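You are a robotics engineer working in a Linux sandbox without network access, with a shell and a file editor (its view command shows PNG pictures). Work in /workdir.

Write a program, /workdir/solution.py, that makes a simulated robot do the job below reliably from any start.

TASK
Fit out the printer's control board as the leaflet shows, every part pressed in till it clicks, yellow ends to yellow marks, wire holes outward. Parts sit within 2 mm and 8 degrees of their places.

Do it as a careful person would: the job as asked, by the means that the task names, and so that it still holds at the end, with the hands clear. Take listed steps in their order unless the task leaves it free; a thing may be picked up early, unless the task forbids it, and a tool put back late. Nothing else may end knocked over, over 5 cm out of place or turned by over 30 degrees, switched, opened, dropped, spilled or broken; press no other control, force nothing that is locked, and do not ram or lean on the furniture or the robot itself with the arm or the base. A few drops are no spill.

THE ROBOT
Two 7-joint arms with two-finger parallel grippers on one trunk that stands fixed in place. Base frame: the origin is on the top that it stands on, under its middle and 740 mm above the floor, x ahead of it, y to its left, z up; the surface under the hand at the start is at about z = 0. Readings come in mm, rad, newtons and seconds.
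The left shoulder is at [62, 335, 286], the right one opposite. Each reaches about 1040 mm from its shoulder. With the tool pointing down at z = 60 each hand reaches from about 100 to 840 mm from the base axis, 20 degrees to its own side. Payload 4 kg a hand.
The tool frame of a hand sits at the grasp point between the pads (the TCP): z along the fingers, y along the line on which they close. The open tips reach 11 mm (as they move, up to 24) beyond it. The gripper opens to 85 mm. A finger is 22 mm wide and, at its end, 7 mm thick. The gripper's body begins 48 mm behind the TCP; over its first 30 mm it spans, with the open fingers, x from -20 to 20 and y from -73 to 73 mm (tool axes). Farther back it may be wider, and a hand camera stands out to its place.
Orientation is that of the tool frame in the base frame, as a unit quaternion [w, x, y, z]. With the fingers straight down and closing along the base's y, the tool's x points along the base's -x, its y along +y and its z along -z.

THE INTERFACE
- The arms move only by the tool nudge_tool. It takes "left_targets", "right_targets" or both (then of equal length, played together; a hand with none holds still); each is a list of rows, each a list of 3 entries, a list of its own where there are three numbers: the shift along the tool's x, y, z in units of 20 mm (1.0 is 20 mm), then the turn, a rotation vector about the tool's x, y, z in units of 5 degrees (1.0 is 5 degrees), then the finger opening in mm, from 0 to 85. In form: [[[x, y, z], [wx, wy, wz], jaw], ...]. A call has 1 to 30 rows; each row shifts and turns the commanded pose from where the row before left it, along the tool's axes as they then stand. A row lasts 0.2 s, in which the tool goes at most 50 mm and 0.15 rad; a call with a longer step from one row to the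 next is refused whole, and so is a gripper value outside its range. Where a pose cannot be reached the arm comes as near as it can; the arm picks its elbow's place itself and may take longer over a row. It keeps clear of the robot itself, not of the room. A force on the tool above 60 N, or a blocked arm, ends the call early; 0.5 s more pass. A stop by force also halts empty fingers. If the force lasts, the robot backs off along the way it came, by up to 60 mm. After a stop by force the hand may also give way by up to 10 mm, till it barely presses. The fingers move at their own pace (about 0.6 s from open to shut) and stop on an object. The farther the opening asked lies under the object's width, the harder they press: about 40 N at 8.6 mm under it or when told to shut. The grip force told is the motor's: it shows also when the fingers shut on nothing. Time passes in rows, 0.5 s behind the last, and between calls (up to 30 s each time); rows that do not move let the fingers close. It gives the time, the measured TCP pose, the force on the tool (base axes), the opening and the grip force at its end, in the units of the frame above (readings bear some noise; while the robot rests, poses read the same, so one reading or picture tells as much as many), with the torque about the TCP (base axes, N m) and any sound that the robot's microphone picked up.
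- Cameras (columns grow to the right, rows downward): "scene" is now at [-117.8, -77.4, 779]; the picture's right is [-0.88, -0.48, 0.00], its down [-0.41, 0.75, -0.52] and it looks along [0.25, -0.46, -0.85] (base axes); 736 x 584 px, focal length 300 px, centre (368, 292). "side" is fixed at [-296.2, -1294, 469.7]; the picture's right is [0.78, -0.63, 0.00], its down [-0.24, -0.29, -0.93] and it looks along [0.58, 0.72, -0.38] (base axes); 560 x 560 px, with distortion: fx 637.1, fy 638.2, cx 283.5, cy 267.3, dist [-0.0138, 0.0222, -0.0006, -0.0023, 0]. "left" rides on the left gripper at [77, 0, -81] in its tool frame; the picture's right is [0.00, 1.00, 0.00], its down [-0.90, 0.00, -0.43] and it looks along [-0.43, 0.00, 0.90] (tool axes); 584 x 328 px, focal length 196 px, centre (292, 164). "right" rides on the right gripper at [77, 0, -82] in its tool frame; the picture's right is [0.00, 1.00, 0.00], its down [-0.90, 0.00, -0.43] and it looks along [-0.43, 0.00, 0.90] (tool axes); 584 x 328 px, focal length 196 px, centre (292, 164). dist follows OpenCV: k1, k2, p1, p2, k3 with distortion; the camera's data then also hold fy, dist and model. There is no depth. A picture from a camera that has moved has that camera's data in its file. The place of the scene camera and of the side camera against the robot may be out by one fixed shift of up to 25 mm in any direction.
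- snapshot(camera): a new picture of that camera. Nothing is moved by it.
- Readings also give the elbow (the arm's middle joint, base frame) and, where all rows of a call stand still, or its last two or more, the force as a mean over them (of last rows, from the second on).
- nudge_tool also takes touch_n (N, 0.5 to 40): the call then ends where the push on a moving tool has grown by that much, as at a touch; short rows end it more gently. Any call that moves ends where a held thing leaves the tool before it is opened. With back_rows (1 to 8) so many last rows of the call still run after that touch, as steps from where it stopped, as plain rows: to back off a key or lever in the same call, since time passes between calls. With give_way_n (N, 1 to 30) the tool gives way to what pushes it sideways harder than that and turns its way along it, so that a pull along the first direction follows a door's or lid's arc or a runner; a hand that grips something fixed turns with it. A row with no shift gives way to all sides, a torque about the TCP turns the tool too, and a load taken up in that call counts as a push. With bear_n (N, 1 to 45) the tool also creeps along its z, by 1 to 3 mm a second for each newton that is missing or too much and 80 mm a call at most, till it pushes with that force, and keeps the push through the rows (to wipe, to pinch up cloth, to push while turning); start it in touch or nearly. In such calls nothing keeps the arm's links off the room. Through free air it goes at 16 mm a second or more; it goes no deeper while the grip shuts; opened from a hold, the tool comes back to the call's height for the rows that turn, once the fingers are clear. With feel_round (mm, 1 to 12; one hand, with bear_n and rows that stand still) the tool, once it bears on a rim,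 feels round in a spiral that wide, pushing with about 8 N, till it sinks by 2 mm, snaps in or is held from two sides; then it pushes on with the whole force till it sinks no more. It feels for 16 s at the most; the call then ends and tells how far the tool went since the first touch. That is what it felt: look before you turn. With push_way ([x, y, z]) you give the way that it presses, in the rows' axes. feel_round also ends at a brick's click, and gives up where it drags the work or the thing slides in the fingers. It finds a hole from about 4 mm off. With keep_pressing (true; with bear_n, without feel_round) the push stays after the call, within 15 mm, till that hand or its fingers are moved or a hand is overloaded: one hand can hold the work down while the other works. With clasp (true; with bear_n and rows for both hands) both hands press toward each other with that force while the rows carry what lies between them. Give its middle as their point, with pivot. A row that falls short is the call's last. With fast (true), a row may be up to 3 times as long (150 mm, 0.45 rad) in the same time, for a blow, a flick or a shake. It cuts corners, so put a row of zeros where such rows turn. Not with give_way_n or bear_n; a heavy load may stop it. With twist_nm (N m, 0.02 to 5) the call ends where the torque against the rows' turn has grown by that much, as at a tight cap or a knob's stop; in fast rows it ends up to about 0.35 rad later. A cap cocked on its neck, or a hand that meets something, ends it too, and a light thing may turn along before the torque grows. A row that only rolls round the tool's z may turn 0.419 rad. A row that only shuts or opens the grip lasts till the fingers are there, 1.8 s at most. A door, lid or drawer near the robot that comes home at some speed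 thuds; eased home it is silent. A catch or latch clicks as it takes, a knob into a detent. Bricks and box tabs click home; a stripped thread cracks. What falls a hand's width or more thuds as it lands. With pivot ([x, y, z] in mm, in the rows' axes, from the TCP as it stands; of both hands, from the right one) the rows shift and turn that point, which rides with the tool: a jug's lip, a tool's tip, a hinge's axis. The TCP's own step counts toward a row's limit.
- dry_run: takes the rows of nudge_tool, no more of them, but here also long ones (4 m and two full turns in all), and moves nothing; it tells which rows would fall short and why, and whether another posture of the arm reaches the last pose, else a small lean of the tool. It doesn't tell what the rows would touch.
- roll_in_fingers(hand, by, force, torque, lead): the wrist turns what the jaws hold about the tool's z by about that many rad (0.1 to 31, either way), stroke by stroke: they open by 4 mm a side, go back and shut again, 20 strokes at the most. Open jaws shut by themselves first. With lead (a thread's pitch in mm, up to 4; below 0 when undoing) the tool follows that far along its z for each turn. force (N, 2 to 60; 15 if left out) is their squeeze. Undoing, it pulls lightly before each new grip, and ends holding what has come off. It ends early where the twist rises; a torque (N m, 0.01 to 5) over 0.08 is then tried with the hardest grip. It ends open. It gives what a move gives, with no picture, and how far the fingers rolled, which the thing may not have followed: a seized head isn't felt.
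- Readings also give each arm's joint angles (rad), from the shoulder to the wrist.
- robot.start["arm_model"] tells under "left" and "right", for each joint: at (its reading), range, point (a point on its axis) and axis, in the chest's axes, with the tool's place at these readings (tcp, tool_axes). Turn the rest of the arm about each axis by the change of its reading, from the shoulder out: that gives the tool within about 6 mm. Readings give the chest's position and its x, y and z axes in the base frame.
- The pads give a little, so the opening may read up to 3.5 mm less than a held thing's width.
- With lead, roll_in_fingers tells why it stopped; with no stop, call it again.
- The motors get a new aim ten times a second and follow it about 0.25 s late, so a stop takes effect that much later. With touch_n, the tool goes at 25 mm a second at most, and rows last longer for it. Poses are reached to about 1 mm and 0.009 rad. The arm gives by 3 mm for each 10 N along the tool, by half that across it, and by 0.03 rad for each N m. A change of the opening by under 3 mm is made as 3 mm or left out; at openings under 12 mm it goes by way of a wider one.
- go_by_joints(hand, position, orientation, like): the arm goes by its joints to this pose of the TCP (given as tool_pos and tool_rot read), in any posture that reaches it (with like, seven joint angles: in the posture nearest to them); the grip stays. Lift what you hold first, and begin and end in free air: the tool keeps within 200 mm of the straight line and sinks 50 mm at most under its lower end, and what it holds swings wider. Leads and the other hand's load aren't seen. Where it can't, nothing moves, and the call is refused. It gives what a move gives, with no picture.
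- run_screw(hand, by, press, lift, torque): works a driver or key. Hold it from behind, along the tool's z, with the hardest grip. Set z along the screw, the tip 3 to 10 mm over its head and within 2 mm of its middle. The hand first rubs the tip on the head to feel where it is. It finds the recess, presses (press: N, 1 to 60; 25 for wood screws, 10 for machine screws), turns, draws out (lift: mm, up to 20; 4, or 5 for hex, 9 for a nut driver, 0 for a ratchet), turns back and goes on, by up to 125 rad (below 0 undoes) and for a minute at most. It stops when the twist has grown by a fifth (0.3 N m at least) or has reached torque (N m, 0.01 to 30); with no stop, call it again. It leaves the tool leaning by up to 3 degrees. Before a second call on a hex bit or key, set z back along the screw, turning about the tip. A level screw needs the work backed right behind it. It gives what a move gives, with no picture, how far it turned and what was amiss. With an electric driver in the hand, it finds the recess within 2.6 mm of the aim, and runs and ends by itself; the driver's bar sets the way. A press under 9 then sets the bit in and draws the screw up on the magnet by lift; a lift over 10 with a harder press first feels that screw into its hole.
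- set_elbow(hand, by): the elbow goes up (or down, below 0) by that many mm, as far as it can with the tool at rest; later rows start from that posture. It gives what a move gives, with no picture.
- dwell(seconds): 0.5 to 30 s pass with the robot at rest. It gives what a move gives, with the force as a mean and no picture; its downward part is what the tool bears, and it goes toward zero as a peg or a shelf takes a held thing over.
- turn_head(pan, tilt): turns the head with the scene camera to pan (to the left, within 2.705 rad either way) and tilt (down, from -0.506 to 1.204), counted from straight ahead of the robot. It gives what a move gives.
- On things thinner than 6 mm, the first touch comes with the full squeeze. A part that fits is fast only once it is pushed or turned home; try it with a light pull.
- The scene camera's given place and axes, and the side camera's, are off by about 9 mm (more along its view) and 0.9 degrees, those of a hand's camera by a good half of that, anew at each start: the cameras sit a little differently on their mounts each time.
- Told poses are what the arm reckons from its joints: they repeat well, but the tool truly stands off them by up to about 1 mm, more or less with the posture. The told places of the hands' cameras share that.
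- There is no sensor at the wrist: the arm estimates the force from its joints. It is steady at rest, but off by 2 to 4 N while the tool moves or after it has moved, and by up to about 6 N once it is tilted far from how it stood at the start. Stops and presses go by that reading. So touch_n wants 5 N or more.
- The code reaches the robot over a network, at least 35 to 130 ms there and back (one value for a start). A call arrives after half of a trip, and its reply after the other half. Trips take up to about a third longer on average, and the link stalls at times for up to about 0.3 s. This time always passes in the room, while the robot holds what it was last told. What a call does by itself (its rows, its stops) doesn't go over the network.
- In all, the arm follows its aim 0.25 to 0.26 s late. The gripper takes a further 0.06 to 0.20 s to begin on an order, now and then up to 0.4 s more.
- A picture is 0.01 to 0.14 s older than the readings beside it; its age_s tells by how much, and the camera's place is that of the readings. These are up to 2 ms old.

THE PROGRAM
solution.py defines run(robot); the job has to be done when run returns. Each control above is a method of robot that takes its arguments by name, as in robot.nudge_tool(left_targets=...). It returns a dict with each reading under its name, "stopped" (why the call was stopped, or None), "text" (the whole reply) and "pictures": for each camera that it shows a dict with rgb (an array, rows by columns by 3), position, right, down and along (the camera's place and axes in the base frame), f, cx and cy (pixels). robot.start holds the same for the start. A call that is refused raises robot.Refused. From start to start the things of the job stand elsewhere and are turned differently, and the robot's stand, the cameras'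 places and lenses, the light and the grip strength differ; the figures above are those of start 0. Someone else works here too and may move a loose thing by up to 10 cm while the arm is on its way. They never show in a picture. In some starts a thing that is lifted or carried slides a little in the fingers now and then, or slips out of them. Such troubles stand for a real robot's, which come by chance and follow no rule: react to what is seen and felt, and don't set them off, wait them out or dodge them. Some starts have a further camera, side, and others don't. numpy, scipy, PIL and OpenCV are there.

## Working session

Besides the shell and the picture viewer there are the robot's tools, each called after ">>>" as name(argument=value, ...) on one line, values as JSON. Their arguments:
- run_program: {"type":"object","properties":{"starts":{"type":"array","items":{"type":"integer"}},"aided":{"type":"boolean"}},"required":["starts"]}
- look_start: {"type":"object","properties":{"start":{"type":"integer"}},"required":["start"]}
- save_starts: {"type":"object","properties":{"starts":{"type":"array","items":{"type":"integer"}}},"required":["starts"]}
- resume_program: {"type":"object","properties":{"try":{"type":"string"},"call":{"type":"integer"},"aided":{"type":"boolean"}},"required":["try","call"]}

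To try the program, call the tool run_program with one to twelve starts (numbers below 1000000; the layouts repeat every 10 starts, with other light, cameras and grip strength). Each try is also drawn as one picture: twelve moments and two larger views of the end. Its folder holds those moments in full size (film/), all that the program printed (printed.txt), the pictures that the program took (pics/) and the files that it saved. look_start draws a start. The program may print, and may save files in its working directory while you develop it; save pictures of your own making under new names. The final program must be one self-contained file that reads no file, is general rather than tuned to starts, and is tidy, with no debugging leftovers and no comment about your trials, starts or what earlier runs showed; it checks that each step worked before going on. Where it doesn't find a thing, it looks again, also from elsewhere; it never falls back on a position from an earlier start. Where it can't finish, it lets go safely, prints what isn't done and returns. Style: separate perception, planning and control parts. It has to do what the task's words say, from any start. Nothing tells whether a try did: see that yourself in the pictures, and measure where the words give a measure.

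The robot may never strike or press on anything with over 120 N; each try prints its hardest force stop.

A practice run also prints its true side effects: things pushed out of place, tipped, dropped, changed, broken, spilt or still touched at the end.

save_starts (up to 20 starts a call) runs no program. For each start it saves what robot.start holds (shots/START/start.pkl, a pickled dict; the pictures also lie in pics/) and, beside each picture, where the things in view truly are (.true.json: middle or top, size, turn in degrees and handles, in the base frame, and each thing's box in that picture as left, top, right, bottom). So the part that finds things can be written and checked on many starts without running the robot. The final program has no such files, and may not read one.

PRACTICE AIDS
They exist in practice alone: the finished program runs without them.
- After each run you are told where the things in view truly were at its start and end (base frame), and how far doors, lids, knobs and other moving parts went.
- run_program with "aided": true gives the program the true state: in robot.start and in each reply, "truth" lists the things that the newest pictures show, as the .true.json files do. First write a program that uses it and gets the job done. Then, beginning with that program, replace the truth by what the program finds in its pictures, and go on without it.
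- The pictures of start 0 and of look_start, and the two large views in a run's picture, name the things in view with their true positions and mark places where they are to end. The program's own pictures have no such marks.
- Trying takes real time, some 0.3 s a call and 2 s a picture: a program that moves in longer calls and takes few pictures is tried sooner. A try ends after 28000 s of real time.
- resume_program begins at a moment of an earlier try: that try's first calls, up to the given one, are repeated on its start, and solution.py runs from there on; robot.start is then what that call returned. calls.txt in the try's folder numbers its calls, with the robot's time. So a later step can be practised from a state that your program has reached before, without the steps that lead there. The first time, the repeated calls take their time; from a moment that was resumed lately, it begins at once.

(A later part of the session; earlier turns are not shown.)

>>> run_program(starts=[30,31,32,33,34,35,36,37,38,49], aided=true)

```text
start 30: the program ran to its end; ended at 2289 s after 1201 calls; force stops 0; side effects: none; picture: runs/028_start30/film.png
truly, at the start (base frame, mm): stepper driver middle [417.0, -192.0, 7.0], turned 49.0 degrees; stepper driver middle [424.0, -365.0, 7.0], turned 24.0 degrees; stepper driver middle [408.0, -408.0, 11.0], turned 83.0 degrees; stepper driver middle [322.0, -328.0, 11.0], turned 50.0 degrees; extruder driver middle [333.0, -113.0, 7.0], turned -85.0 degrees; blade fuse middle [375.0, -690.0, 3.0], turned 108.0 degrees; blade fuse middle [358.0, -499.0, 3.0], turned -17.0 degrees; blade fuse middle [181.0, -902.0, 3.0], turned -89.0 degrees; wide terminal block middle [367.0, -305.0, 7.0], turned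 -101.0 degrees; wide terminal block middle [89.0, -889.0, 7.0], turned 110.0 degrees; narrow terminal block middle [114.0, -608.0, 6.0], turned 147.0 degrees; narrow terminal block middle [346.0, -608.0, 6.0], turned 30.0 degrees; plug-in relay middle [92.0, -133.0, 8.0], turned -164.0 degrees; radio module middle [45.0, -510.0, 8.0], turned 140.0 degrees; fan bridge middle [383.0, -822.0, 16.0], turned -95.0 degrees; thing middle [555.0, -20.0, 83.0], turned 90.0 degrees
truly, at the end (base frame, mm): stepper driver middle [281.0, -480.0, 40.0], turned -90.0 degrees; stepper driver middle [281.0, -450.0, 40.0], turned -91.0 degrees; stepper driver middle [281.0, -420.0, 40.0], turned -90.0 degrees; stepper driver middle [281.0, -510.0, 40.0], turned -89.0 degrees; extruder driver middle [281.0, -540.0, 40.0], turned -89.0 degrees; blade fuse middle [241.0, -402.0, 38.0], turned -90.0 degrees; blade fuse middle [241.0, -426.0, 38.0], turned -90.0 degrees; blade fuse middle [241.0, -450.0, 38.0], turned -90.0 degrees; wide terminal block middle [197.0, -414.0, 39.0], turned -90.0 degrees; wide terminal block middle [197.0, -458.0, 39.0], turned -90.0 degrees; narrow terminal block middle [197.0, -502.0, 39.0], turned -90.0 degrees; narrow terminal block middle [197.0, -542.0, 39.0], turned -90.0 degrees; plug-in relay middle [239.0, -510.0, 39.0], turned -90.0 degrees; radio module middle [380.0, -477.0, 8.0], turned -180.0 degrees; fan bridge middle [281.0, -480.0, 46.0], turned -90.0 degrees; parts holder middle [220.0, -720.0, 7.0], turned -90.0 degrees
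Not fitted: RADIO (radio module)
real 1 troubles 1984s cpu 417s sim 2289s views 249 calls 1201 mem 380

start 31: the program ran to its end; ended at 1906 s after 1092 calls; force stops 0; side effects: none; picture: runs/028_start31/film.png
truly, at the start (base frame, mm): stepper driver middle [218.0, -186.0, 7.0], turned -101.0 degrees; stepper driver middle [55.0, -91.0, 7.0], turned 119.0 degrees; stepper driver middle [431.0, -814.0, 11.0], turned -129.0 degrees; stepper driver middle [19.0, -624.0, 11.0], turned -20.0 degrees; extruder driver middle [345.0, -246.0, 7.0], turned 77.0 degrees; blade fuse middle [342.0, -751.0, 3.0], turned -54.0 degrees; blade fuse middle [256.0, -383.0, 3.0], turned 179.0 degrees; blade fuse middle [261.0, -810.0, 3.0], turned -93.0 degrees; wide terminal block middle [32.0, -414.0, 7.0], turned 93.0 degrees; wide terminal block middle [112.0, -662.0, 7.0], turned -99.0 degrees; narrow terminal block middle [5.0, -539.0, 6.0], turned 94.0 degrees; narrow terminal block middle [366.0, -820.0, 6.0], turned 19.0 degrees; plug-in relay middle [349.0, -496.0, 8.0], turned -48.0 degrees; radio module middle [46.0, -569.0, 8.0], turned 148.0 degrees; fan bridge middle [328.0, -625.0, 16.0], turned -87.0 degrees; thing middle [505.0, -70.0, 83.0], turned 90.0 degrees
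truly, at the end (base frame, mm): stepper driver middle [231.0, -500.0, 40.0], turned -90.0 degrees; stepper driver middle [231.0, -530.0, 40.0], turned -90.0 degrees; stepper driver middle [231.0, -470.0, 40.0], turned -89.0 degrees; stepper driver middle [231.0, -560.0, 40.0], turned -91.0 degrees; extruder driver middle [231.0, -590.0, 40.0], turned -90.0 degrees; blade fuse middle [191.0, -452.0, 38.0], turned -90.0 degrees; blade fuse middle [191.0, -476.0, 38.0], turned -90.0 degrees; blade fuse middle [191.0, -500.0, 38.0], turned -90.0 degrees; wide terminal block middle [147.0, -508.0, 39.0], turned -90.0 degrees; wide terminal block middle [147.0, -464.0, 39.0], turned -90.0 degrees; narrow terminal block middle [147.0, -592.0, 39.0], turned -90.0 degrees; narrow terminal block middle [147.0, -552.0, 39.0], turned -90.0 degrees; plug-in relay middle [189.0, -560.0, 39.0], turned 90.0 degrees; radio module middle [191.0, -600.0, 36.0], turned -90.0 degrees; fan bridge middle [231.0, -530.0, 46.0], turned 90.0 degrees; parts holder middle [170.0, -770.0, 7.0], turned -90.0 degrees
All parts are fitted.
real 2 troubles 1599s cpu 276s sim 1906s views 236 calls 1092 mem 427

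start 32: the program ran to its end; ended at 1834 s after 980 calls; force stops 0; side effects: none; picture: runs/028_start32/film.png
truly, at the start (base frame, mm): stepper driver middle [373.0, -98.0, 7.0], turned 26.0 degrees; stepper driver middle [372.0, -69.0, 7.0], turned -14.0 degrees; stepper driver middle [130.0, -297.0, 11.0], turned -73.0 degrees; stepper driver middle [345.0, -282.0, 11.0], turned -130.0 degrees; extruder driver middle [126.0, 142.0, 7.0], turned 161.0 degrees; blade fuse middle [148.0, -395.0, 3.0], turned 29.0 degrees; blade fuse middle [127.0, -42.0, 3.0], turned -173.0 degrees; blade fuse middle [96.0, -395.0, 3.0], turned 143.0 degrees; wide terminal block middle [98.0, -122.0, 7.0], turned 68.0 degrees; wide terminal block middle [450.0, -563.0, 7.0], turned -34.0 degrees; narrow terminal block middle [389.0, -181.0, 6.0], turned 104.0 degrees; narrow terminal block middle [355.0, -655.0, 6.0], turned 152.0 degrees; plug-in relay middle [133.0, -190.0, 8.0], turned 79.0 degrees; radio module middle [160.0, -656.0, 8.0], turned 46.0 degrees; fan bridge middle [333.0, -499.0, 20.0], turned -90.0 degrees; leaflet middle [555.0, -187.0, 133.0], turned -100.0 degrees
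truly, at the end (base frame, mm): stepper driver middle [281.0, -310.0, 40.0], turned -90.0 degrees; stepper driver middle [281.0, -280.0, 40.0], turned -89.0 degrees; stepper driver middle [281.0, -220.0, 40.0], turned -89.0 degrees; stepper driver middle [281.0, -250.0, 40.0], turned -89.0 degrees; extruder driver middle [281.0, -340.0, 40.0], turned -90.0 degrees; blade fuse middle [241.0, -202.0, 38.0], turned 90.0 degrees; blade fuse middle [241.0, -226.0, 38.0], turned 90.0 degrees; wide terminal block middle [197.0, -258.0, 39.0], turned -90.0 degrees; wide terminal block middle [197.0, -214.0, 39.0], turned -90.0 degrees; narrow terminal block middle [197.0, -302.0, 39.0], turned -90.0 degrees; narrow terminal block middle [197.0, -342.0, 39.0], turned -90.0 degrees; plug-in relay middle [239.0, -310.0, 39.0], turned 91.0 degrees; radio module middle [241.0, -350.0, 36.0], turned -90.0 degrees; fan bridge middle [281.0, -280.0, 46.0], turned 90.0 degrees; fan duct middle [305.0, 770.0, 7.0], turned -90.0 degrees; parts holder middle [220.0, -520.0, 7.0], turned -90.0 degrees
All parts are fitted.
real 1 troubles 1522s cpu 256s sim 1834s views 191 calls 980 mem 411

start 33: the program ran to its end; ended at 2094 s after 1114 calls; force stops 0; side effects: none; picture: runs/028_start33/film.png
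truly, at the start (base frame, mm): stepper driver middle [65.0, -97.0, 7.0], turned 60.0 degrees; stepper driver middle [399.0, -196.0, 7.0], turned 65.0 degrees; stepper driver middle [349.0, -131.0, 11.0], turned 84.0 degrees; stepper driver middle [78.0, -144.0, 11.0], turned 159.0 degrees; extruder driver middle [100.0, 106.0, 7.0], turned -18.0 degrees; blade fuse middle [361.0, -349.0, 3.0], turned 127.0 degrees; blade fuse middle [337.0, -35.0, 3.0], turned 133.0 degrees; wide terminal block middle [222.0, -58.0, 10.0], turned 151.0 degrees; wide terminal block middle [299.0, -343.0, 7.0], turned -35.0 degrees; narrow terminal block middle [387.0, 7.0, 6.0], turned -88.0 degrees; narrow terminal block middle [354.0, -287.0, 6.0], turned -6.0 degrees; plug-in relay middle [106.0, -208.0, 8.0], turned 90.0 degrees; radio module middle [62.0, -198.0, 8.0], turned -70.0 degrees; fan bridge middle [319.0, -482.0, 16.0], turned 89.0 degrees; leaflet middle [538.0, -89.0, 133.0], turned -85.0 degrees; thing middle [525.0, -620.0, 83.0], turned 90.0 degrees
truly, at the end (base frame, mm): stepper driver middle [281.0, -120.0, 40.0], turned -90.0 degrees; stepper driver middle [281.0, -180.0, 40.0], turned -89.0 degrees; stepper driver middle [281.0, -150.0, 40.0], turned -90.0 degrees; stepper driver middle [281.0, -210.0, 40.0], turned -90.0 degrees; extruder driver middle [281.0, -240.0, 40.0], turned -90.0 degrees; blade fuse middle [241.0, -102.0, 38.0], turned 90.0 degrees; blade fuse middle [241.0, -126.0, 38.0], turned 90.0 degrees; blade fuse middle [241.0, -150.0, 38.0], turned 90.0 degrees; wide terminal block middle [197.0, -114.0, 39.0], turned -89.0 degrees; wide terminal block middle [197.0, -158.0, 39.0], turned -90.0 degrees; narrow terminal block middle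 [197.0, -202.0, 39.0], turned -90.0 degrees; narrow terminal block middle [197.0, -242.0, 39.0], turned -91.0 degrees; plug-in relay middle [239.0, -210.0, 39.0], turned 90.0 degrees; radio module middle [241.0, -250.0, 36.0], turned -90.0 degrees; fan bridge middle [281.0, -180.0, 46.0], turned -90.0 degrees; fan duct middle [305.0, 871.0, 7.0], turned -90.0 degrees
All parts are fitted.
real 3 troubles 1745s cpu 309s sim 2094s views 228 calls 1114 mem 368

start 34: the program ran to its end; ended at 1920 s after 1037 calls; force stops 0; side effects: none; picture: runs/028_start34/film.png
truly, at the start (base frame, mm): stepper driver middle [185.0, -63.0, 13.0], turned 72.0 degrees; stepper driver middle [289.0, 10.0, 7.0], turned 148.0 degrees; stepper driver middle [81.0, -32.0, 11.0], turned 149.0 degrees; stepper driver middle [316.0, -261.0, 15.0], turned 115.0 degrees; extruder driver middle [312.0, 124.0, 7.0], turned -70.0 degrees; blade fuse middle [351.0, -561.0, 3.0], turned -81.0 degrees; blade fuse middle [373.0, 136.0, 3.0], turned -115.0 degrees; blade fuse middle [220.0, -543.0, 3.0], turned -169.0 degrees; wide terminal block middle [360.0, -193.0, 7.0], turned -138.0 degrees; wide terminal block middle [172.0, -570.0, 7.0], turned 66.0 degrees; narrow terminal block middle [321.0, 200.0, 6.0], turned 175.0 degrees; narrow terminal block middle [362.0, -291.0, 6.0], turned 155.0 degrees; plug-in relay middle [103.0, 136.0, 8.0], turned -55.0 degrees; radio module middle [140.0, -112.0, 8.0], turned -90.0 degrees; fan bridge middle [360.0, -428.0, 16.0], turned 75.0 degrees; thing middle [525.0, -620.0, 83.0], turned 90.0 degrees
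truly, at the end (base frame, mm): stepper driver middle [281.0, -150.0, 40.0], turned -90.0 degrees; stepper driver middle [281.0, -180.0, 40.0], turned -90.0 degrees; stepper driver middle [281.0, -120.0, 40.0], turned -90.0 degrees; stepper driver middle [281.0, -210.0, 40.0], turned -90.0 degrees; extruder driver middle [281.0, -240.0, 40.0], turned -91.0 degrees; blade fuse middle [241.0, -102.0, 38.0], turned 90.0 degrees; blade fuse middle [241.0, -126.0, 38.0], turned 90.0 degrees; blade fuse middle [241.0, -150.0, 38.0], turned 90.0 degrees; wide terminal block middle [197.0, -114.0, 39.0], turned -90.0 degrees; wide terminal block middle [197.0, -158.0, 39.0], turned -90.0 degrees; narrow terminal block middle [197.0, -202.0, 39.0], turned -90.0 degrees; narrow terminal block middle [197.0, -242.0, 39.0], turned -90.0 degrees; plug-in relay middle [239.0, -210.0, 39.0], turned 91.0 degrees; radio module middle [241.0, -250.0, 36.0], turned -90.0 degrees; fan bridge middle [281.0, -180.0, 46.0], turned -90.0 degrees; fan duct middle [305.0, 871.0, 7.0], turned -90.0 degrees
All parts are fitted.
real 0 troubles 1632s cpu 297s sim 1920s views 215 calls 1037 mem 458

start 35: the program ran to its end; ended at 2354 s after 1249 calls; force stops 0; side effects: none; picture: runs/028_start35/film.png
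truly, at the start (base frame, mm): stepper driver middle [88.0, -97.0, 7.0], turned -170.0 degrees; stepper driver middle [141.0, -421.0, 15.0], turned 41.0 degrees; stepper driver middle [63.0, -581.0, 11.0], turned 127.0 degrees; stepper driver middle [39.0, -777.0, 11.0], turned -99.0 degrees; extruder driver middle [-13.0, -227.0, 7.0], turned 139.0 degrees; blade fuse middle [277.0, -384.0, 3.0], turned 17.0 degrees; blade fuse middle [27.0, -169.0, 3.0], turned 122.0 degrees; blade fuse middle [29.0, -821.0, 3.0], turned 142.0 degrees; wide terminal block middle [306.0, -585.0, 7.0], turned -86.0 degrees; wide terminal block middle [75.0, -702.0, 7.0], turned -127.0 degrees; narrow terminal block middle [-16.0, -365.0, 6.0], turned -20.0 degrees; narrow terminal block middle [269.0, -791.0, 6.0], turned 111.0 degrees; plug-in relay middle [320.0, -397.0, 8.0], turned 175.0 degrees; radio module middle [57.0, -513.0, 8.0], turned -116.0 degrees; fan bridge middle [320.0, -797.0, 16.0], turned 90.0 degrees; thing middle [505.0, -70.0, 83.0], turned 90.0 degrees
truly, at the end (base frame, mm): stepper driver middle [231.0, -470.0, 40.0], turned -91.0 degrees; stepper driver middle [231.0, -500.0, 40.0], turned -91.0 degrees; stepper driver middle [231.0, -560.0, 40.0], turned -89.0 degrees; stepper driver middle [231.0, -530.0, 40.0], turned -89.0 degrees; extruder driver middle [231.0, -590.0, 40.0], turned -90.0 degrees; blade fuse middle [191.0, -452.0, 38.0], turned -90.0 degrees; blade fuse middle [191.0, -476.0, 38.0], turned -90.0 degrees; blade fuse middle [191.0, -500.0, 38.0], turned -90.0 degrees; wide terminal block middle [147.0, -464.0, 39.0], turned -89.0 degrees; wide terminal block middle [147.0, -508.0, 39.0], turned -90.0 degrees; narrow terminal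 block middle [147.0, -592.0, 39.0], turned -90.0 degrees; narrow terminal block middle [147.0, -552.0, 39.0], turned -90.0 degrees; plug-in relay middle [189.0, -560.0, 39.0], turned -90.0 degrees; radio module middle [191.0, -600.0, 36.0], turned -90.0 degrees; fan bridge middle [231.0, -530.0, 46.0], turned 90.0 degrees; parts holder middle [170.0, -770.0, 7.0], turned -90.0 degrees
All parts are fitted.
real 2 troubles 1920s cpu 341s sim 2354s views 256 calls 1249 mem 443

start 36: the program ran to its end; ended at 2443 s after 1355 calls; force stops 0; side effects: none; picture: runs/028_start36/film.png
truly, at the start (base frame, mm): stepper driver middle [239.0, -309.0, 7.0], turned 153.0 degrees; stepper driver middle [53.0, -410.0, 7.0], turned 51.0 degrees; stepper driver middle [52.0, -470.0, 11.0], turned 41.0 degrees; stepper driver middle [346.0, -506.0, 11.0], turned -74.0 degrees; extruder driver middle [272.0, -255.0, 7.0], turned -98.0 degrees; blade fuse middle [63.0, -521.0, 3.0], turned 17.0 degrees; blade fuse middle [306.0, -630.0, 3.0], turned 50.0 degrees; blade fuse middle [203.0, -652.0, 6.0], turned -70.0 degrees; wide terminal block middle [299.0, -418.0, 7.0], turned 137.0 degrees; wide terminal block middle [40.0, -746.0, 7.0], turned -100.0 degrees; narrow terminal block middle [4.0, -570.0, 6.0], turned -2.0 degrees; narrow terminal block middle [19.0, -667.0, 6.0], turned -91.0 degrees; plug-in relay middle [279.0, -490.0, 8.0], turned -84.0 degrees; radio module middle [270.0, -584.0, 12.0], turned 165.0 degrees; fan bridge middle [320.0, -752.0, 16.0], turned -85.0 degrees; thing middle [505.0, -70.0, 83.0], turned 90.0 degrees
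truly, at the end (base frame, mm): stepper driver middle [231.0, -560.0, 40.0], turned -90.0 degrees; stepper driver middle [231.0, -500.0, 40.0], turned -90.0 degrees; stepper driver middle [231.0, -530.0, 40.0], turned -89.0 degrees; stepper driver middle [231.0, -470.0, 40.0], turned -90.0 degrees; extruder driver middle [231.0, -590.0, 40.0], turned -90.0 degrees; blade fuse middle [191.0, -452.0, 38.0], turned -90.0 degrees; blade fuse middle [191.0, -476.0, 38.0], turned -90.0 degrees; blade fuse middle [191.0, -500.0, 38.0], turned -90.0 degrees; wide terminal block middle [147.0, -508.0, 39.0], turned -90.0 degrees; wide terminal block middle [147.0, -464.0, 39.0], turned -91.0 degrees; narrow terminal block middle [147.0, -592.0, 39.0], turned -90.0 degrees; narrow terminal block middle [147.0, -552.0, 39.0], turned -89.0 degrees; plug-in relay middle [189.0, -560.0, 39.0], turned 90.0 degrees; radio module middle [191.0, -600.0, 36.0], turned -90.0 degrees; fan bridge middle [231.0, -530.0, 46.0], turned 90.0 degrees; parts holder middle [170.0, -771.0, 7.0], turned -90.0 degrees
All parts are fitted.
real 1 troubles 1852s cpu 327s sim 2443s views 316 calls 1355 mem 454

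start 37: the program ran to its end; ended at 1864 s after 973 calls; force stops 0; side effects: none; picture: runs/028_start37/film.png
truly, at the start (base frame, mm): stepper driver middle [106.0, 161.0, 7.0], turned -85.0 degrees; stepper driver middle [398.0, 41.0, 7.0], turned 85.0 degrees; stepper driver middle [326.0, -113.0, 11.0], turned 131.0 degrees; stepper driver middle [439.0, -415.0, 11.0], turned -122.0 degrees; extruder driver middle [109.0, 2.0, 7.0], turned 119.0 degrees; blade fuse middle [299.0, -465.0, 3.0], turned 92.0 degrees; blade fuse middle [147.0, -167.0, 3.0], turned -135.0 degrees; blade fuse middle [375.0, -451.0, 3.0], turned 93.0 degrees; wide terminal block middle [395.0, -123.0, 7.0], turned -136.0 degrees; wide terminal block middle [105.0, -210.0, 7.0], turned 154.0 degrees; narrow terminal block middle [329.0, 102.0, 6.0], turned -55.0 degrees; narrow terminal block middle [355.0, -174.0, 6.0], turned -107.0 degrees; plug-in relay middle [93.0, 45.0, 8.0], turned -19.0 degrees; radio module middle [389.0, -334.0, 8.0], turned -31.0 degrees; fan bridge middle [43.0, -482.0, 16.0], turned -93.0 degrees; leaflet middle [549.0, -145.0, 133.0], turned -96.0 degrees
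truly, at the end (base frame, mm): stepper driver middle [281.0, -180.0, 40.0], turned -90.0 degrees; stepper driver middle [281.0, -210.0, 40.0], turned -91.0 degrees; stepper driver middle [281.0, -120.0, 40.0], turned -91.0 degrees; stepper driver middle [281.0, -150.0, 40.0], turned -91.0 degrees; extruder driver middle [281.0, -240.0, 40.0], turned -90.0 degrees; blade fuse middle [241.0, -102.0, 38.0], turned 90.0 degrees; blade fuse middle [241.0, -126.0, 38.0], turned 90.0 degrees; blade fuse middle [241.0, -150.0, 38.0], turned 90.0 degrees; wide terminal block middle [197.0, -158.0, 39.0], turned -90.0 degrees; wide terminal block middle [197.0, -114.0, 39.0], turned -90.0 degrees; narrow terminal block middle [197.0, -202.0, 39.0], turned -90.0 degrees; narrow terminal block middle [197.0, -242.0, 39.0], turned -90.0 degrees; plug-in relay middle [239.0, -210.0, 39.0], turned 89.0 degrees; radio module middle [241.0, -250.0, 36.0], turned -90.0 degrees; fan bridge middle [281.0, -180.0, 46.0], turned -90.0 degrees; new fan middle [205.0, 600.0, 8.0], turned -82.0 degrees
All parts are fitted.
real 0 troubles 1557s cpu 267s sim 1864s views 188 calls 973 mem 375

start 38: the program ran to its end; ended at 1727 s after 901 calls; force stops 0; side effects: none; picture: runs/028_start38/film.png
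truly, at the start (base frame, mm): stepper driver middle [355.0, -41.0, 7.0], turned 164.0 degrees; stepper driver middle [134.0, -71.0, 7.0], turned 16.0 degrees; stepper driver middle [207.0, -310.0, 11.0], turned -170.0 degrees; stepper driver middle [117.0, -147.0, 11.0], turned -22.0 degrees; extruder driver middle [112.0, -222.0, 7.0], turned -85.0 degrees; blade fuse middle [380.0, -485.0, 3.0], turned 90.0 degrees; blade fuse middle [303.0, -69.0, 11.0], turned 176.0 degrees; blade fuse middle [350.0, -167.0, 3.0], turned 79.0 degrees; wide terminal block middle [405.0, -190.0, 7.0], turned -110.0 degrees; wide terminal block middle [396.0, -340.0, 7.0], turned -104.0 degrees; narrow terminal block middle [129.0, -265.0, 6.0], turned -10.0 degrees; narrow terminal block middle [141.0, -385.0, 6.0], turned -74.0 degrees; plug-in relay middle [131.0, 171.0, 8.0], turned 29.0 degrees; radio module middle [337.0, -287.0, 8.0], turned 90.0 degrees; fan bridge middle [307.0, -430.0, 20.0], turned -85.0 degrees; leaflet middle [549.0, -237.0, 133.0], turned -89.0 degrees
truly, at the end (base frame, mm): stepper driver middle [281.0, -180.0, 40.0], turned -90.0 degrees; stepper driver middle [281.0, -210.0, 40.0], turned -90.0 degrees; stepper driver middle [281.0, -150.0, 40.0], turned -90.0 degrees; stepper driver middle [281.0, -120.0, 40.0], turned -89.0 degrees; extruder driver middle [281.0, -240.0, 40.0], turned -91.0 degrees; blade fuse middle [241.0, -102.0, 38.0], turned 90.0 degrees; blade fuse middle [241.0, -126.0, 38.0], turned 90.0 degrees; blade fuse middle [241.0, -150.0, 38.0], turned 90.0 degrees; wide terminal block middle [197.0, -158.0, 39.0], turned -90.0 degrees; wide terminal block middle [197.0, -114.0, 39.0], turned -90.0 degrees; narrow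 terminal block middle [197.0, -242.0, 39.0], turned -89.0 degrees; narrow terminal block middle [197.0, -202.0, 39.0], turned -89.0 degrees; plug-in relay middle [239.0, -210.0, 39.0], turned -90.0 degrees; radio module middle [241.0, -250.0, 36.0], turned -90.0 degrees; fan bridge middle [281.0, -180.0, 46.0], turned 90.0 degrees; broken fan middle [305.0, 600.0, 8.0], turned -102.0 degrees
All parts are fitted.
real 0 troubles 1426s cpu 219s sim 1727s views 180 calls 901 mem 414

start 49: the program ran to its end; ended at 2616 s after 1266 calls; force stops 0; side effects: none; picture: runs/028_start49/film.png
truly, at the start (base frame, mm): stepper driver middle [336.0, -83.0, 7.0], turned -161.0 degrees; stepper driver middle [62.0, -26.0, 7.0], turned -135.0 degrees; stepper driver middle [395.0, -118.0, 11.0], turned 44.0 degrees; stepper driver middle [329.0, -255.0, 11.0], turned -117.0 degrees; extruder driver middle [151.0, -114.0, 7.0], turned 76.0 degrees; blade fuse middle [251.0, -604.0, 3.0], turned -84.0 degrees; blade fuse middle [347.0, 13.0, 3.0], turned 165.0 degrees; blade fuse middle [44.0, -252.0, 3.0], turned -162.0 degrees; wide terminal block middle [334.0, 141.0, 7.0], turned -4.0 degrees; wide terminal block middle [385.0, -252.0, 7.0], turned 122.0 degrees; narrow terminal block middle [306.0, 75.0, 6.0], turned 87.0 degrees; narrow terminal block middle [358.0, -185.0, 6.0], turned 154.0 degrees; plug-in relay middle [141.0, 207.0, 8.0], turned 74.0 degrees; radio module middle [243.0, -350.0, 16.0], turned 89.0 degrees; fan bridge middle [371.0, -547.0, 16.0], turned -72.0 degrees; leaflet middle [541.0, -163.0, 133.0], turned -94.0 degrees
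truly, at the end (base frame, mm): stepper driver middle [281.0, -150.0, 40.0], turned -90.0 degrees; stepper driver middle [281.0, -120.0, 40.0], turned -90.0 degrees; stepper driver middle [281.0, -180.0, 40.0], turned -89.0 degrees; stepper driver middle [281.0, -210.0, 40.0], turned -90.0 degrees; extruder driver middle [281.0, -240.0, 40.0], turned -90.0 degrees; blade fuse middle [241.0, -102.0, 38.0], turned 90.0 degrees; blade fuse middle [241.0, -126.0, 38.0], turned 90.0 degrees; blade fuse middle [241.0, -150.0, 38.0], turned 90.0 degrees; wide terminal block middle [197.0, -114.0, 39.0], turned -90.0 degrees; wide terminal block middle [197.0, -158.0, 39.0], turned -89.0 degrees; narrow terminal block middle [197.0, -202.0, 39.0], turned -89.0 degrees; narrow terminal block middle [197.0, -242.0, 39.0], turned -90.0 degrees; plug-in relay middle [239.0, -210.0, 39.0], turned 90.0 degrees; radio module middle [241.0, -250.0, 36.0], turned -90.0 degrees; fan bridge middle [281.0, -180.0, 46.0], turned -90.0 degrees; new fan middle [205.0, 600.0, 8.0], turned -82.0 degrees
All parts are fitted.
real 5 troubles 2077s cpu 468s sim 2616s views 247 calls 1266 mem 454
```

```bash
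cd /workdir && for s in 30 31 32 33 34 35 36 37 38 49; do echo == $s; grep -n '!!!' runs/028_start$s/log.txt | cut -c1-200; done; W=200 dev/lg 28.30 1 3000 | grep -n "MOVE" | cut -c1-200
```

```text
== 30
861:!!! RADIO: the radio module did not click in
1616:!!! Not fitted: RADIO (radio module)
1617:!!! real 1 troubles 1984s cpu 417s sim 2289s views 249 calls 1201 mem 380
== 31
120:!!! X: the right hand lost its part
494:!!! Z2: the right hand lost its part
1462:!!! All parts are fitted.
1463:!!! real 2 troubles 1599s cpu 276s sim 1906s views 236 calls 1092 mem 427
== 32
548:!!! 15A: the 15 A fuse no longer lies as it was seen
1340:!!! All parts are fitted.
1341:!!! real 1 troubles 1522s cpu 256s sim 1834s views 191 calls 980 mem 411
== 33
232:!!! Z1: the left hand found no way to [  41. -140.   52.]
235:!!! Z1: the left hand found no way to [  41. -140.   52.]
1428:!!! FANS: the right hand lost its part
1518:!!! All parts are fitted.
1519:!!! real 3 troubles 1745s cpu 309s sim 2094s views 228 calls 1114 mem 368
== 34
1410:!!! All parts are fitted.
1411:!!! real 0 troubles 1632s cpu 297s sim 1920s views 215 calls 1037 mem 458
== 35
235:!!! Y: the stepper driver did not click in
263:!!! X: the stepper driver does not sit rightly
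1679:!!! All parts are fitted.
1680:!!! real 2 troubles 1920s cpu 341s sim 2354s views 256 calls 1249 mem 443
== 36
878:!!! RELAY: the relay did not click in
1756:!!! All parts are fitted.
1757:!!! real 1 troubles 1852s cpu 327s sim 2443s views 316 calls 1355 mem 454
== 37
1332:!!! All parts are fitted.
1333:!!! real 0 troubles 1557s cpu 267s sim 1864s views 188 calls 973 mem 375
== 38
1251:!!! All parts are fitted.
1252:!!! real 0 troubles 1426s cpu 219s sim 1727s views 180 calls 901 mem 414
== 49
95:!!! E: the fingers did not close rightly on the extruder driver
642:!!! X: the stepper driver did not click in
1505:!!! FANS: the fan bridge no longer lies as it was seen
1535:!!! FANS: the right hand lost its part
1566:!!! FANS: the fan bridge no longer lies as it was seen
1674:!!! All parts are fitted.
1675:!!! real 5 troubles 2077s cpu 468s sim 2616s views 247 calls 1266 mem 454
65: MOVE d006_plan X stepper driver [407.6 -407.9 10.8] right h2 tilt 16>64 cost 9.8 [4. 2.4] [63.1 -692.] 2.7s pad [-5. 0. 21.1]
86: MOVE d011_plan X stepper driver [68.6 -692.2 7.3] right h0 tilt 60>40 cost 3.2 [3. 3.7] SEAT 0.1s pad [-4.2 -0. 26.9]
128: MOVE d015_plan Y stepper driver [423.8 -364.9 7.1] right h0 tilt 0>0 cost 11.2 [3.4 3.8] [358.5 -240.3] 1.3s pad [-9.8 -0. 20.9]
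151: MOVE d020_plan Y stepper driver [356.9 -236.9 7.3] left h0 tilt 68>32 cost 6.0 [2.3 2.3] SEAT 0.6s pad [-4.6 0. 26.1]
224: MOVE d027_plan Z1 stepper driver [416.3 -192. 7.1] left h2 tilt 32>68 cost 10.8 [2. 2.2] [356. -236.] 1.4s pad [-3. -0. 25.1]
246: MOVE d032_plan Z1 stepper driver [355.4 -235.9 11.] right h1 tilt 4>4 cost 1.0 [4. 4.] SEAT 0.2s pad [0.2 0. 21.3]
302: MOVE d039_plan Z2 stepper driver [322.2 -327.6 11.] right h2 tilt 20>60 cost 8.9 [4. 2.2] [120.9 -668.] 1.2s pad [-4.6 0. 21.5]
328: MOVE d046_plan Z2 stepper driver [116. -667.7 7.1] right h0 tilt 64>36 cost 3.1 [2.6 4.] SEAT 0.1s pad [-4.6 -0. 26.5]
376: MOVE d051_plan E extruder driver [333.1 -113.5 7.2] right h0 tilt 52>48 cost 7.9 [4. 4.] [380. -380.] 2.3s pad [-4.6 0. 27.7]
394: MOVE d056_plan E extruder driver [379. -380.7 11.] right h1 tilt 0>0 cost 0.6 [4. 4.] SEAT 0.3s pad [0.2 0. 21.3]
450: MOVE d067_plan 10A 10 A fuse [375. -689.2 2.3] right h0 tilt 1>1 cost 9.7 [2.2 2.3] [380.8 -407.1] 0.9s pad [3. 0. 23.2]
470: MOVE d072_plan 10A 10 A fuse [380. -403.8 2.3] right h0 tilt 55>32 cost 5.2 [1.6 1.9] SEAT 0.3s pad [-7.4 0. 26.]
514: MOVE d077_plan 15A 15 A fuse [357.6 -497.9 2.3] right h0 tilt 1>1 cost 9.5 [2.2 2.3] [380. -424.8] 0.9s pad [3. 0. 23.2]
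534: MOVE d082_plan 15A 15 A fuse [379.8 -427.3 2.3] right h0 tilt 55>32 cost 4.9 [1.6 1.9] SEAT 0.3s pad [-7.4 0. 26.]
582: MOVE d087_plan 20A 20 A fuse [181.1 -901.3 2.2] right h0 tilt 55>32 cost 4.7 [2. 3.1] SEAT 0.5s pad [-9. 0. 24.4]
641: MOVE d095_plan RELAY relay [91.5 -133.5 7.7] right h0 tilt 54>36 cost 1.9 [3.8 2.3] SEAT 0.1s pad [-3.8 0. 25.6]
688: MOVE d100_plan RADIO radio module [45. -510.4 8.] right h1 tilt 24>24 cost 2.8 [4. 4.] SEAT 0.4s pad [-3.8 0. 26.1]
737: MOVE rough d107_shift radio module [134.9 -584.3 7.9] right tilt 10 w 28.9 cost 4.4 [380. -476.] 2.4s TRUE radio module d[0.1 -0.7 0.1] yaw-158.0 tilt180
758: MOVE none d111_plan radio module [380.5 -475.8 8.] 0.6s
759: MOVE none d112_plan radio module [380.5 -475.8 8.] 0.4s
760: MOVE rough d113_shift radio module [380.5 -475.8 8.] right tilt 0 w 24.5 cost 2.7 [380. -476.] 6.1s TRUE radio module d[-0.5 -0.2 0.] yaw60.0 tilt180
776: MOVE none d117_plan radio module [380.1 -475.8 7.8] 0.4s
777: MOVE none d118_plan radio module [380.1 -475.8 7.8] 0.4s
778: MOVE rough d119_shift radio module [380.1 -475.8 7.8] right tilt 0 w 24.6 cost 2.9 [380. -476.] 6.8s TRUE radio module d[-0.1 -0.2 0.2] yaw-45.0 tilt180
791: MOVE none d121_plan radio module [379.7 -476.3 7.8] 0.4s
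792: MOVE none d122_plan radio module [379.7 -476.3 7.8] 0.4s
793: MOVE rough d123_shift radio module [379.7 -476.3 7.8] right tilt 0 w 24.4 cost 2.9 [380. -476.] 6.1s TRUE radio module d[0.3 0.3 0.2] yaw-60.0 tilt180
809: MOVE none d127_plan radio module [380.3 -476.6 7.9] 0.5s
810: MOVE none d128_plan radio module [380.3 -476.6 7.9] 0.5s
811: MOVE rough d129_shift radio module [380.3 -476.6 7.9] right tilt 0 w 24.5 cost 2.7 [380. -476.] 6.5s TRUE radio module d[-0.3 -0.4 0.1] yaw-165.0 tilt180
828: MOVE none d133_plan radio module [380.3 -475.4 7.9] 0.4s
829: MOVE none d134_plan radio module [380.3 -475.4 7.9] 0.4s
830: MOVE rough d135_shift radio module [380.3 -475.4 7.9] right tilt 0 w 24.6 cost 2.7 [380. -476.] 6.9s TRUE radio module d[0.7 -0.6 0.1] yaw-120.0 tilt180
845: MOVE none d137_plan radio module [380.7 -476.2 7.9] 0.4s
846: MOVE none d138_plan radio module [380.7 -476.2 7.9] 0.4s
847: MOVE rough d139_shift radio module [380.7 -476.2 7.9] right tilt 0 w 24.6 cost 2.9 [380. -476.] 6.9s TRUE radio module d[-0.7 -0.8 0.1] yaw-15.0 tilt180
860: MOVE none d141_plan radio module [380.3 -475.3 7.9] 0.5s
861: MOVE none d142_plan radio module [380.3 -475.3 7.9] 0.5s
862: MOVE rough d143_shift radio module [380.3 -475.3 7.9] right tilt 0 w 24.4 cost 2.9 [380. -476.] 7.5s TRUE radio module d[-0.3 -0.7 0.1] yaw-60.0 tilt180
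878: MOVE none d147_plan radio module [379.4 -475.7 7.9] 0.5s
879: MOVE none d148_plan radio module [379.4 -475.7 7.9] 0.5s
880: MOVE rough d149_shift radio module [379.4 -475.7 7.9] right tilt 0 w 24.5 cost 2.7 [380. -476.] 8.0s TRUE radio module d[-0.4 -0.3 0.1] yaw-150.0 tilt180
895: MOVE none d151_plan radio module [380. -476.4 7.9] 0.4s
896: MOVE none d152_plan radio module [380. -476.4 7.9] 0.4s
897: MOVE rough d153_shift radio module [380. -476.4 7.9] right tilt 0 w 24.4 cost 2.7 [380. -476.] 6.4s TRUE radio module d[0. -0.6 0.1] yaw15.0 tilt180
916: MOVE none d157_plan radio module [379.9 -475.9 7.9] 0.5s
917: MOVE none d158_plan radio module [379.9 -475.9 7.9] 0.4s
918: MOVE rough d159_shift radio module [379.9 -475.9 7.9] right tilt 0 w 24.5 cost 2.7 [380. -476.] 6.5s TRUE radio module d[0.1 -0.1 0.1] yaw-15.0 tilt180
927: MOVE d160_plan POWER wide terminal block [366.4 -305.3 6.8] right h1 tilt 2>2 cost 5.9 [4. 4.] [381.5 -545.4] 1.2s pad [0.2 0. 21.]
948: MOVE d165_plan POWER wide terminal block [380.2 -549. 6.8] right h1 tilt 50>40 cost 2.0 [2.6 2.3] SEAT 0.1s pad [-3.4 -0. 25.]
996: MOVE d170_plan BED wide terminal block [88.5 -889.2 6.6] right h1 tilt 50>40 cost 2.0 [2.6 2.3] SEAT 0.1s pad [-3.4 -0. 25.]
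1038: MOVE d174_plan HOT END narrow terminal block [113.9 -608.5 6.1] right h0 tilt 38>52 cost 1.9 [2.2 4.] SEAT 0.1s pad [3.8 0. 23.7]
1096: MOVE d181_plan FAN narrow terminal block [346.2 -607.6 5.9] right h0 tilt 42>48 cost 1.9 [2.2 3.8] SEAT 0.1s pad [-5.4 -0. 22.9]
1175: MOVE d192_plan FANS fan bridge [383.6 -821.8 15.5] right h2 tilt 27>64 cost 7.9 [4. 2.2] [356. -92.] 1.4s pad [7. 0. 31.7]
1198: MOVE d197_plan FANS fan bridge [355.5 -91.2 19.5] right h0 tilt 8>8 cost 1.0 [4. 4.] SEAT 0.2s pad [0.2 0. 20.8]
```

```bash
cd /workdir && W=190 dev/lg 28.30 686 762; cat src/g_grasp.py
```

```text
 REC d086_rec [108, 109, 110] [181.1 -901.3 2.2] up [-0. 1. 0.1] [('20 A fus', 0.71, 3807), ('20 A fus', 0.7, 5313), ('20 A fus', 0.38, 8256)] 2.2s TRUE blade fuse d[-0.1 -0.7 0.8] yaw-89.0 
 MOVE d087_plan 20A 20 A fuse [181.1 -901.3 2.2] right h0 tilt 55>32 cost 4.7 [2. 3.1] SEAT 0.5s pad [-9. 0. 24.4]
 #505 936 nu2 r [254.5 -867.1 116.6] F [-0.7 -2.2 -0.6] g 31.3 _reach
 #506 937 go r [285.1 -938.5 199.7] F [-1.2 0. 0.9] g 31.3 _g<swing
 #507 941 go r [290. -1011.3 140.] F [-1.2 0. 0.6] g 31.3 _g<swing
 #508 945 go r [222.2 -946.5 206.2] F [-2. 0.3 1.9] g 31.3 _g<swing
 #509 946 go r [180. -856.9 115.2] F [-0.7 -1.4 0.3] g 31.3 _g<swing
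 #510 948 nu2 r [181.1 -858.1 47.4] F [-1.6 -0.1 1.4] g 31.3 _reach
 view 111 _confirm<_take
 CONF d088_conf 111 [0.4 -0.5 0.] 0.1deg expl 0.81 TRUE blade fuse d[-0.5 -0.2 0.8] yaw-89.0 tilt87
 #512 950 nu7 r [181.5 -883.5 24.8] F [-2.6 -0.3 1.5] g 31.3 t11 feel_along<_get_round
 view 112 _confirm<_take
 CONF d089_conf 112 [0.2 -0.1 -0.] 0.3deg expl 0.68 TRUE blade fuse d[-0.8 -0.2 0.8] yaw-89.0 tilt87
 #514 951 nu1 r [181.3 -883.6 24.7] F [-2.6 -0.6 1.5] g 31.3 t10 _take
 #515 953 nu3 r [181. -884.4 24.7] F [-2.2 -0.5 3.4] g 19.1 grip<_take
 #516 954 nu5 r [181.9 -884.3 69.7] F [-1.8 -0.7 1.] g 19.1 _lift<_take
 #518 961 nu22 r [358.7 -339.8 93.6] F [-0.8 -0.4 0.3] g 19.1 _carry<_c
 CARRY True 573mm 74deg 1.3s [-0.5, 0.4, -0.2, 2.2, -0.4, 0.6, -0.8]
 view 113 _read_hold<_check_hold
 HAND d090_hand 113 [-0.6 -0.1 -0.2 0.1 -0. -0.1] expl 0.89 0.2s TRUE blade fuse d[-0. 0. 1.] yaw-90.0 tilt13
 #521 965 nu9 r [240.5 -471.5 87.2] F [-0.7 -0.6 2.] g 19.1 _carry<_c
 CARRY True 177mm 13deg 1.3s [-1.1, 0.6, -0.0, 2.1, -0.3, 0.9, -0.3]
 view 114 _aim<_insert
 BOARD 114 [-0. 0.6 0.1 0. -0. 0.] 0.3s
 #523 967 nu4 r [240.8 -471.1 70.6] F [-0.7 -0.2 0.7] g 19.1 t11 feel_along<_aim
 view 115 _aim<_insert
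 BOARD 115 [-0. 0.8 -0.2 0. 0. 0.1] 0.5s
 #525 969 nu1 r [240.9 -470.9 68.6] F [-1.3 -0.3 0.8] g 19.1 t11 feel_along<_aim
 #526 970 nu1 r [240.9 -471.3 66.4] F [-0.5 -0.9 1.3] g 19.1 t11 _aim<_insert
 #527 970 nu1 r [241.1 -469.9 64.7] F [-1.5 -0.7 0.9] g 19.1 t11 _aim<_insert
 depth -1.6 at [-0.2 -0.9 8.1 -0.2 -0.2 -0.]
 #528 972 nu4 r [240.9 -470.7 60.8] F [-0.7 -2. 11.5] g 19.1 {'bear_n': 15.0} press<press
 PRESS [-0.2 -0.8 -3.9] 0.5deg None None
 depth 2.1 at [0. -0.3 4.4 -0.6 -0.2 0.]
 depth 2.1 at [0. -0.3 4.4 -0.6 -0.2 0.]
 #529 973 nu4 r [240.6 -472.2 54.] F [-1.5 -1.2 26.3] g 18.5 {'bear_n': 34.0} {'heard': 'snap'} press<press
 PRESS [-0.3 -1.5 -6.8] 0.5deg snap None
 depth 8.7 at [0.3 1. -2.2 -1.1 -0.1 0.2]
 #530 974 nu1 r [240.6 -472.2 54.] F [0.2 -2.2 21.3] g 18.5 ease<_insert
 #531 975 nu1 r [240.6 -472.2 54.] F [-1. -1.3 18.9] g 18.5 ease<_insert
 #532 976 nu1 r [240.7 -472.2 54.1] F [-2.9 -2.4 16.4] g 18.5 ease<_insert
 final [0.3 1.1 -2.2 -0.7 -0.2 0.3] open 6.0
 #534 979 nu5 r [241.2 -488.9 80.] F [-0.5 0.5 0.6] g 30.4 draw_back<_release
 #535 980 nu1 r [241. -489.3 85.2] F [-1.4 -0.4 0.5] g 30.4 draw_back<_release
 #539 991 go r [367.3 -304.7 128.4] F [-1.8 -1. 0.8] g 84.8 _g<swing
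 #540 992 go r [285.5 -340.9 107.] F [-1.6 -0.3 2.1] g 84.8 _g<swing
 BOARD 116 [-0.4 0. 0.3 -0. -0.1 -0.] 0.2s
 BOARD 117 [-0.2 -0.5 0.3 -0. -0.1 0.1] 0.4s
 SEAT d091_seat 10 A fus [116, 117] expl 0.86 [(0.5, 5.9, 0.93), (0.9, 6.4, 0.95)] 0.2s TRUE blade fuse d[0.1 -0.3 0.2] yaw-90.0 tilt2
 BOARD 116 [-0.4 0. 0.3 0. -0.1 -0.] 0.3s
 BOARD 117 [-0.2 -0.5 0.3 -0. -0.1 0.1] 0.4s
 SEAT d092_seat 15 A fus [116, 117] expl 0.88 [(0.4, 2.1, 0.98), (0.7, 2.6, 1.0)] 0.3s TRUE blade fuse d[0.1 -0.3 0.2] yaw-90.0 tilt0
 BOARD 116 [-0.4 0. 0.3 0. -0.1 -0.] 0.2s
 BOARD 117 [-0.2 -0.5 0.3 0. -0.1 0.] 0.4s
 SEAT d093_seat 20 A fus [116, 117] expl 0.86 [(0.4, 1.8, 0.99), (0.5, 2.0, 0.98)] 0.2s TRUE blade fuse d[0.1 -0.3 0.2] yaw-90.0 tilt1
 #544 1002 go r [39.8 20.8 251.5] F [-0.5 -1.9 1.5] g 84.8 _g<swing
 #545 1007 go r [481.5 1.8 375.] F [-1.5 -0.6 1.] g 84.8 _g<swing
 #546 1011 go r [330.8 -9.4 192.6] F [-1. -1.6 1.1] g 84.8 _g<swing
 #547 1016 go r [156.1 -93. 106.5] F [-0.6 -1. 1.2] g 84.8 _g<swing
 REC d094_rec [118, 119, 120] [91.5 -133.5 7.7] up [-0. 1. -0.] [('relay', 0.89, 901), ('relay', 0.88, 1269), ('relay', 0.83, 1342)] 1.4s TRUE plug-in relay d[0.5 0.5 0.3] yaw-164.0 tilt90
 MOVE d095_plan RELAY relay [91.5 -133.5 7.7] right h0 tilt 54>36 cost 1.9 [3.8 2.3] SEAT 0.1s pad [-3.8 0. 25.6]


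# ======================================================================================
# Planning: grasps
# ======================================================================================

CELL = 0.4
ACROSS, ALONG = np.arange(-17, 17.01, CELL), np.arange(-8, 24, CELL)
BOX_EDGES = np.array([(a, b) for a in range(8) for b in range(a) if a ^ b in (1, 2, 4)])
APPROACHES = np.arange(0, 360, 4)
MOST_TILT = 70


def grip_frame(handle, approach):
    """Tool axes at the handle's middle, in the part's frame."""
    y = np.eye(3)[handle.axis]
    z = turn(y, approach)[:3, :3] @ (EX if handle.axis == 2 else -EZ)
    return pose(np.c_[np.cross(y, z), y, z], handle.middle)


def sections(corners, near, far):
    """Outlines (x, z) of what boxes have between y = near and y = far."""
    a, b = corners[:, BOX_EDGES[:, 0]], corners[:, BOX_EDGES[:, 1]]
    run = b[..., 1] - a[..., 1]
    cuts = np.sort((np.array([near, far]) - a[..., 1:2]) / np.where(np.abs(run) < 1e-6, 1e-6, run)[..., None])
    inside = (cuts[..., 1] > 0) & (cuts[..., 0] < 1)
    points = (a[:, :, None] + np.clip(cuts, 0, 1)[..., None] * (b - a)[:, :, None])[..., ::2]
    return [cv2.convexHull(p[keep].reshape(-1, 2).astype(np.float32))[:, 0] for p, keep in zip(points, inside) if keep.any()]


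class PadMap:
    """For one way of closing, maps over the pad's place: its middle line ACROSS and its tip ALONG the tool."""

    ORIGIN = np.array([ACROSS[0] - 16, ALONG[0] - 42])
    SIZE = (int((np.ptp(ALONG) + 47) / CELL), int((np.ptp(ACROSS) + 32) / CELL))
    PAD = (int(PAD_WIDTH / CELL), int(PAD_LENGTH / CELL))

    @classmethod
    def paint(cls, outlines, approach):
        image = np.zeros(cls.SIZE, np.uint8)
        rot = turn(EY, -approach)[:3:2, :3:2]
        for outline in outlines:
            points = (outline @ rot.T - cls.ORIGIN) / CELL * 8
            cv2.fillConvexPoly(image, np.rint(points).astype(np.int32), 1, cv2.LINE_8, 3)
        return image

    @classmethod
    def _cut(cls, image):
        left, top = np.rint((np.array([ACROSS[0], ALONG[0]]) - cls.ORIGIN) / CELL).astype(int)
        return image[top:top + len(ALONG), left:left + len(ACROSS)]

    @classmethod
    def clearance(cls, outlines, approach):
        distance = cv2.distanceTransform(1 - cls.paint(outlines, approach), cv2.DIST_L2, 3) * CELL
        kernel = np.ones(cls.PAD[::-1], np.uint8)
        return np.minimum(cls._cut(cv2.erode(distance, kernel, anchor=(cls.PAD[0] // 2, cls.PAD[1] - 1))), 4.0)

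    @classmethod
    def sums(cls, image):
        anchor = (cls.PAD[0] // 2, cls.PAD[1] - 1)
        return cls._cut(cv2.boxFilter(image.astype(np.float32), -1, cls.PAD, anchor=anchor, normalize=False)) * CELL ** 2


def finger_outlines(handle, corners, opening, first=0.4):
    """Outlines of the boxes (corners in the part's frame) that lie in the way of either finger."""
    corners = apply(inverse(grip_frame(handle, 0)), corners)
    near, far = handle.width / 2 + first, handle.width / 2 + opening + PAD_THICK + 0.8
    return sections(corners, near, far) + sections(corners, -far, -near)


@dataclass
class Grasp:
    """Where the tool is in the part's frame when the fingers hold it."""
    handle: Handle
    tool: np.ndarray
    cost: float
    margins: tuple = ()

    def flipped(self):
        return Grasp(self.handle, self.tool @ turn(EZ, 180), self.cost, self.margins)


@functools.lru_cache(maxsize=None)
def hold_cost(kind, handle, approach):
    """How poorly the pads would hold, for each of their places."""
    frame = inverse(grip_frame(handle, 0))
    face = sections(apply(frame, np.where(CORNER_BITS, handle.high, handle.low))[None], -1, 1)
    image = PadMap.paint(face, approach)
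    area = PadMap.sums(image)
    own = PadMap.clearance(finger_outlines(handle, kind.shape.corners, 3), approach)
    cost = 60 / (area + 1) + 0.02 * np.abs(ACROSS) + margin_cost(own + 0.3)
    return np.where(area > 9, cost, np.inf).astype(np.float16)


def margin_cost(margin):
    return np.where(margin > 0.5, 1.5 * np.maximum(2.2 - margin, 0) ** 2 - 0.05 * margin + 0.2, np.inf)


def tilt_of(tool):
    return np.degrees(np.arccos(np.clip(-tool[..., 2, 2], -1, 1)))


def grasps(kind, ends, seating=False):
    """The grasps that suit a part at all of the ends, best first. An end is (pose, solids, opening)."""
    found = []
    for handle in kind.handles:
        lever = np.linalg.norm((handle.middle - kind.weight_at)[:2])
        if seating and lever > 20:
            continue
        tilts = np.array([[tilt_of(at @ grip_frame(handle, a)) for a in APPROACHES] for at, _, _ in ends])
        usable = np.flatnonzero(tilts.max(0) <= MOST_TILT)
        if not len(usable):
            continue
        outlines = [finger_outlines(handle, apply(inverse(at), solids.near(apply(at, handle.middle), 60).corners()), opening, -0.5)
                    for at, solids, opening in ends]
        for i in usable:
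            margins = [PadMap.clearance(o, APPROACHES[i]) for o in outlines]
            cost = hold_cost(kind, handle, APPROACHES[i]) + sum(margin_cost(m) for m in margins)
            row, column = np.unravel_index(cost.argmin(), cost.shape)
            if np.isfinite(cost[row, column]):
                tool = grip_frame(handle, APPROACHES[i]) @ shift(ACROSS[column], 0, ALONG[row] - tip_reach(handle.width))
                found.append(Grasp(handle, tool, cost[row, column] + lever / 80 + ((tilts[:, i] / 60) ** 2).sum(),
                                   tuple(m[row, column] for m in margins)))
    return sorted(found, key=lambda grasp: grasp.cost)
```

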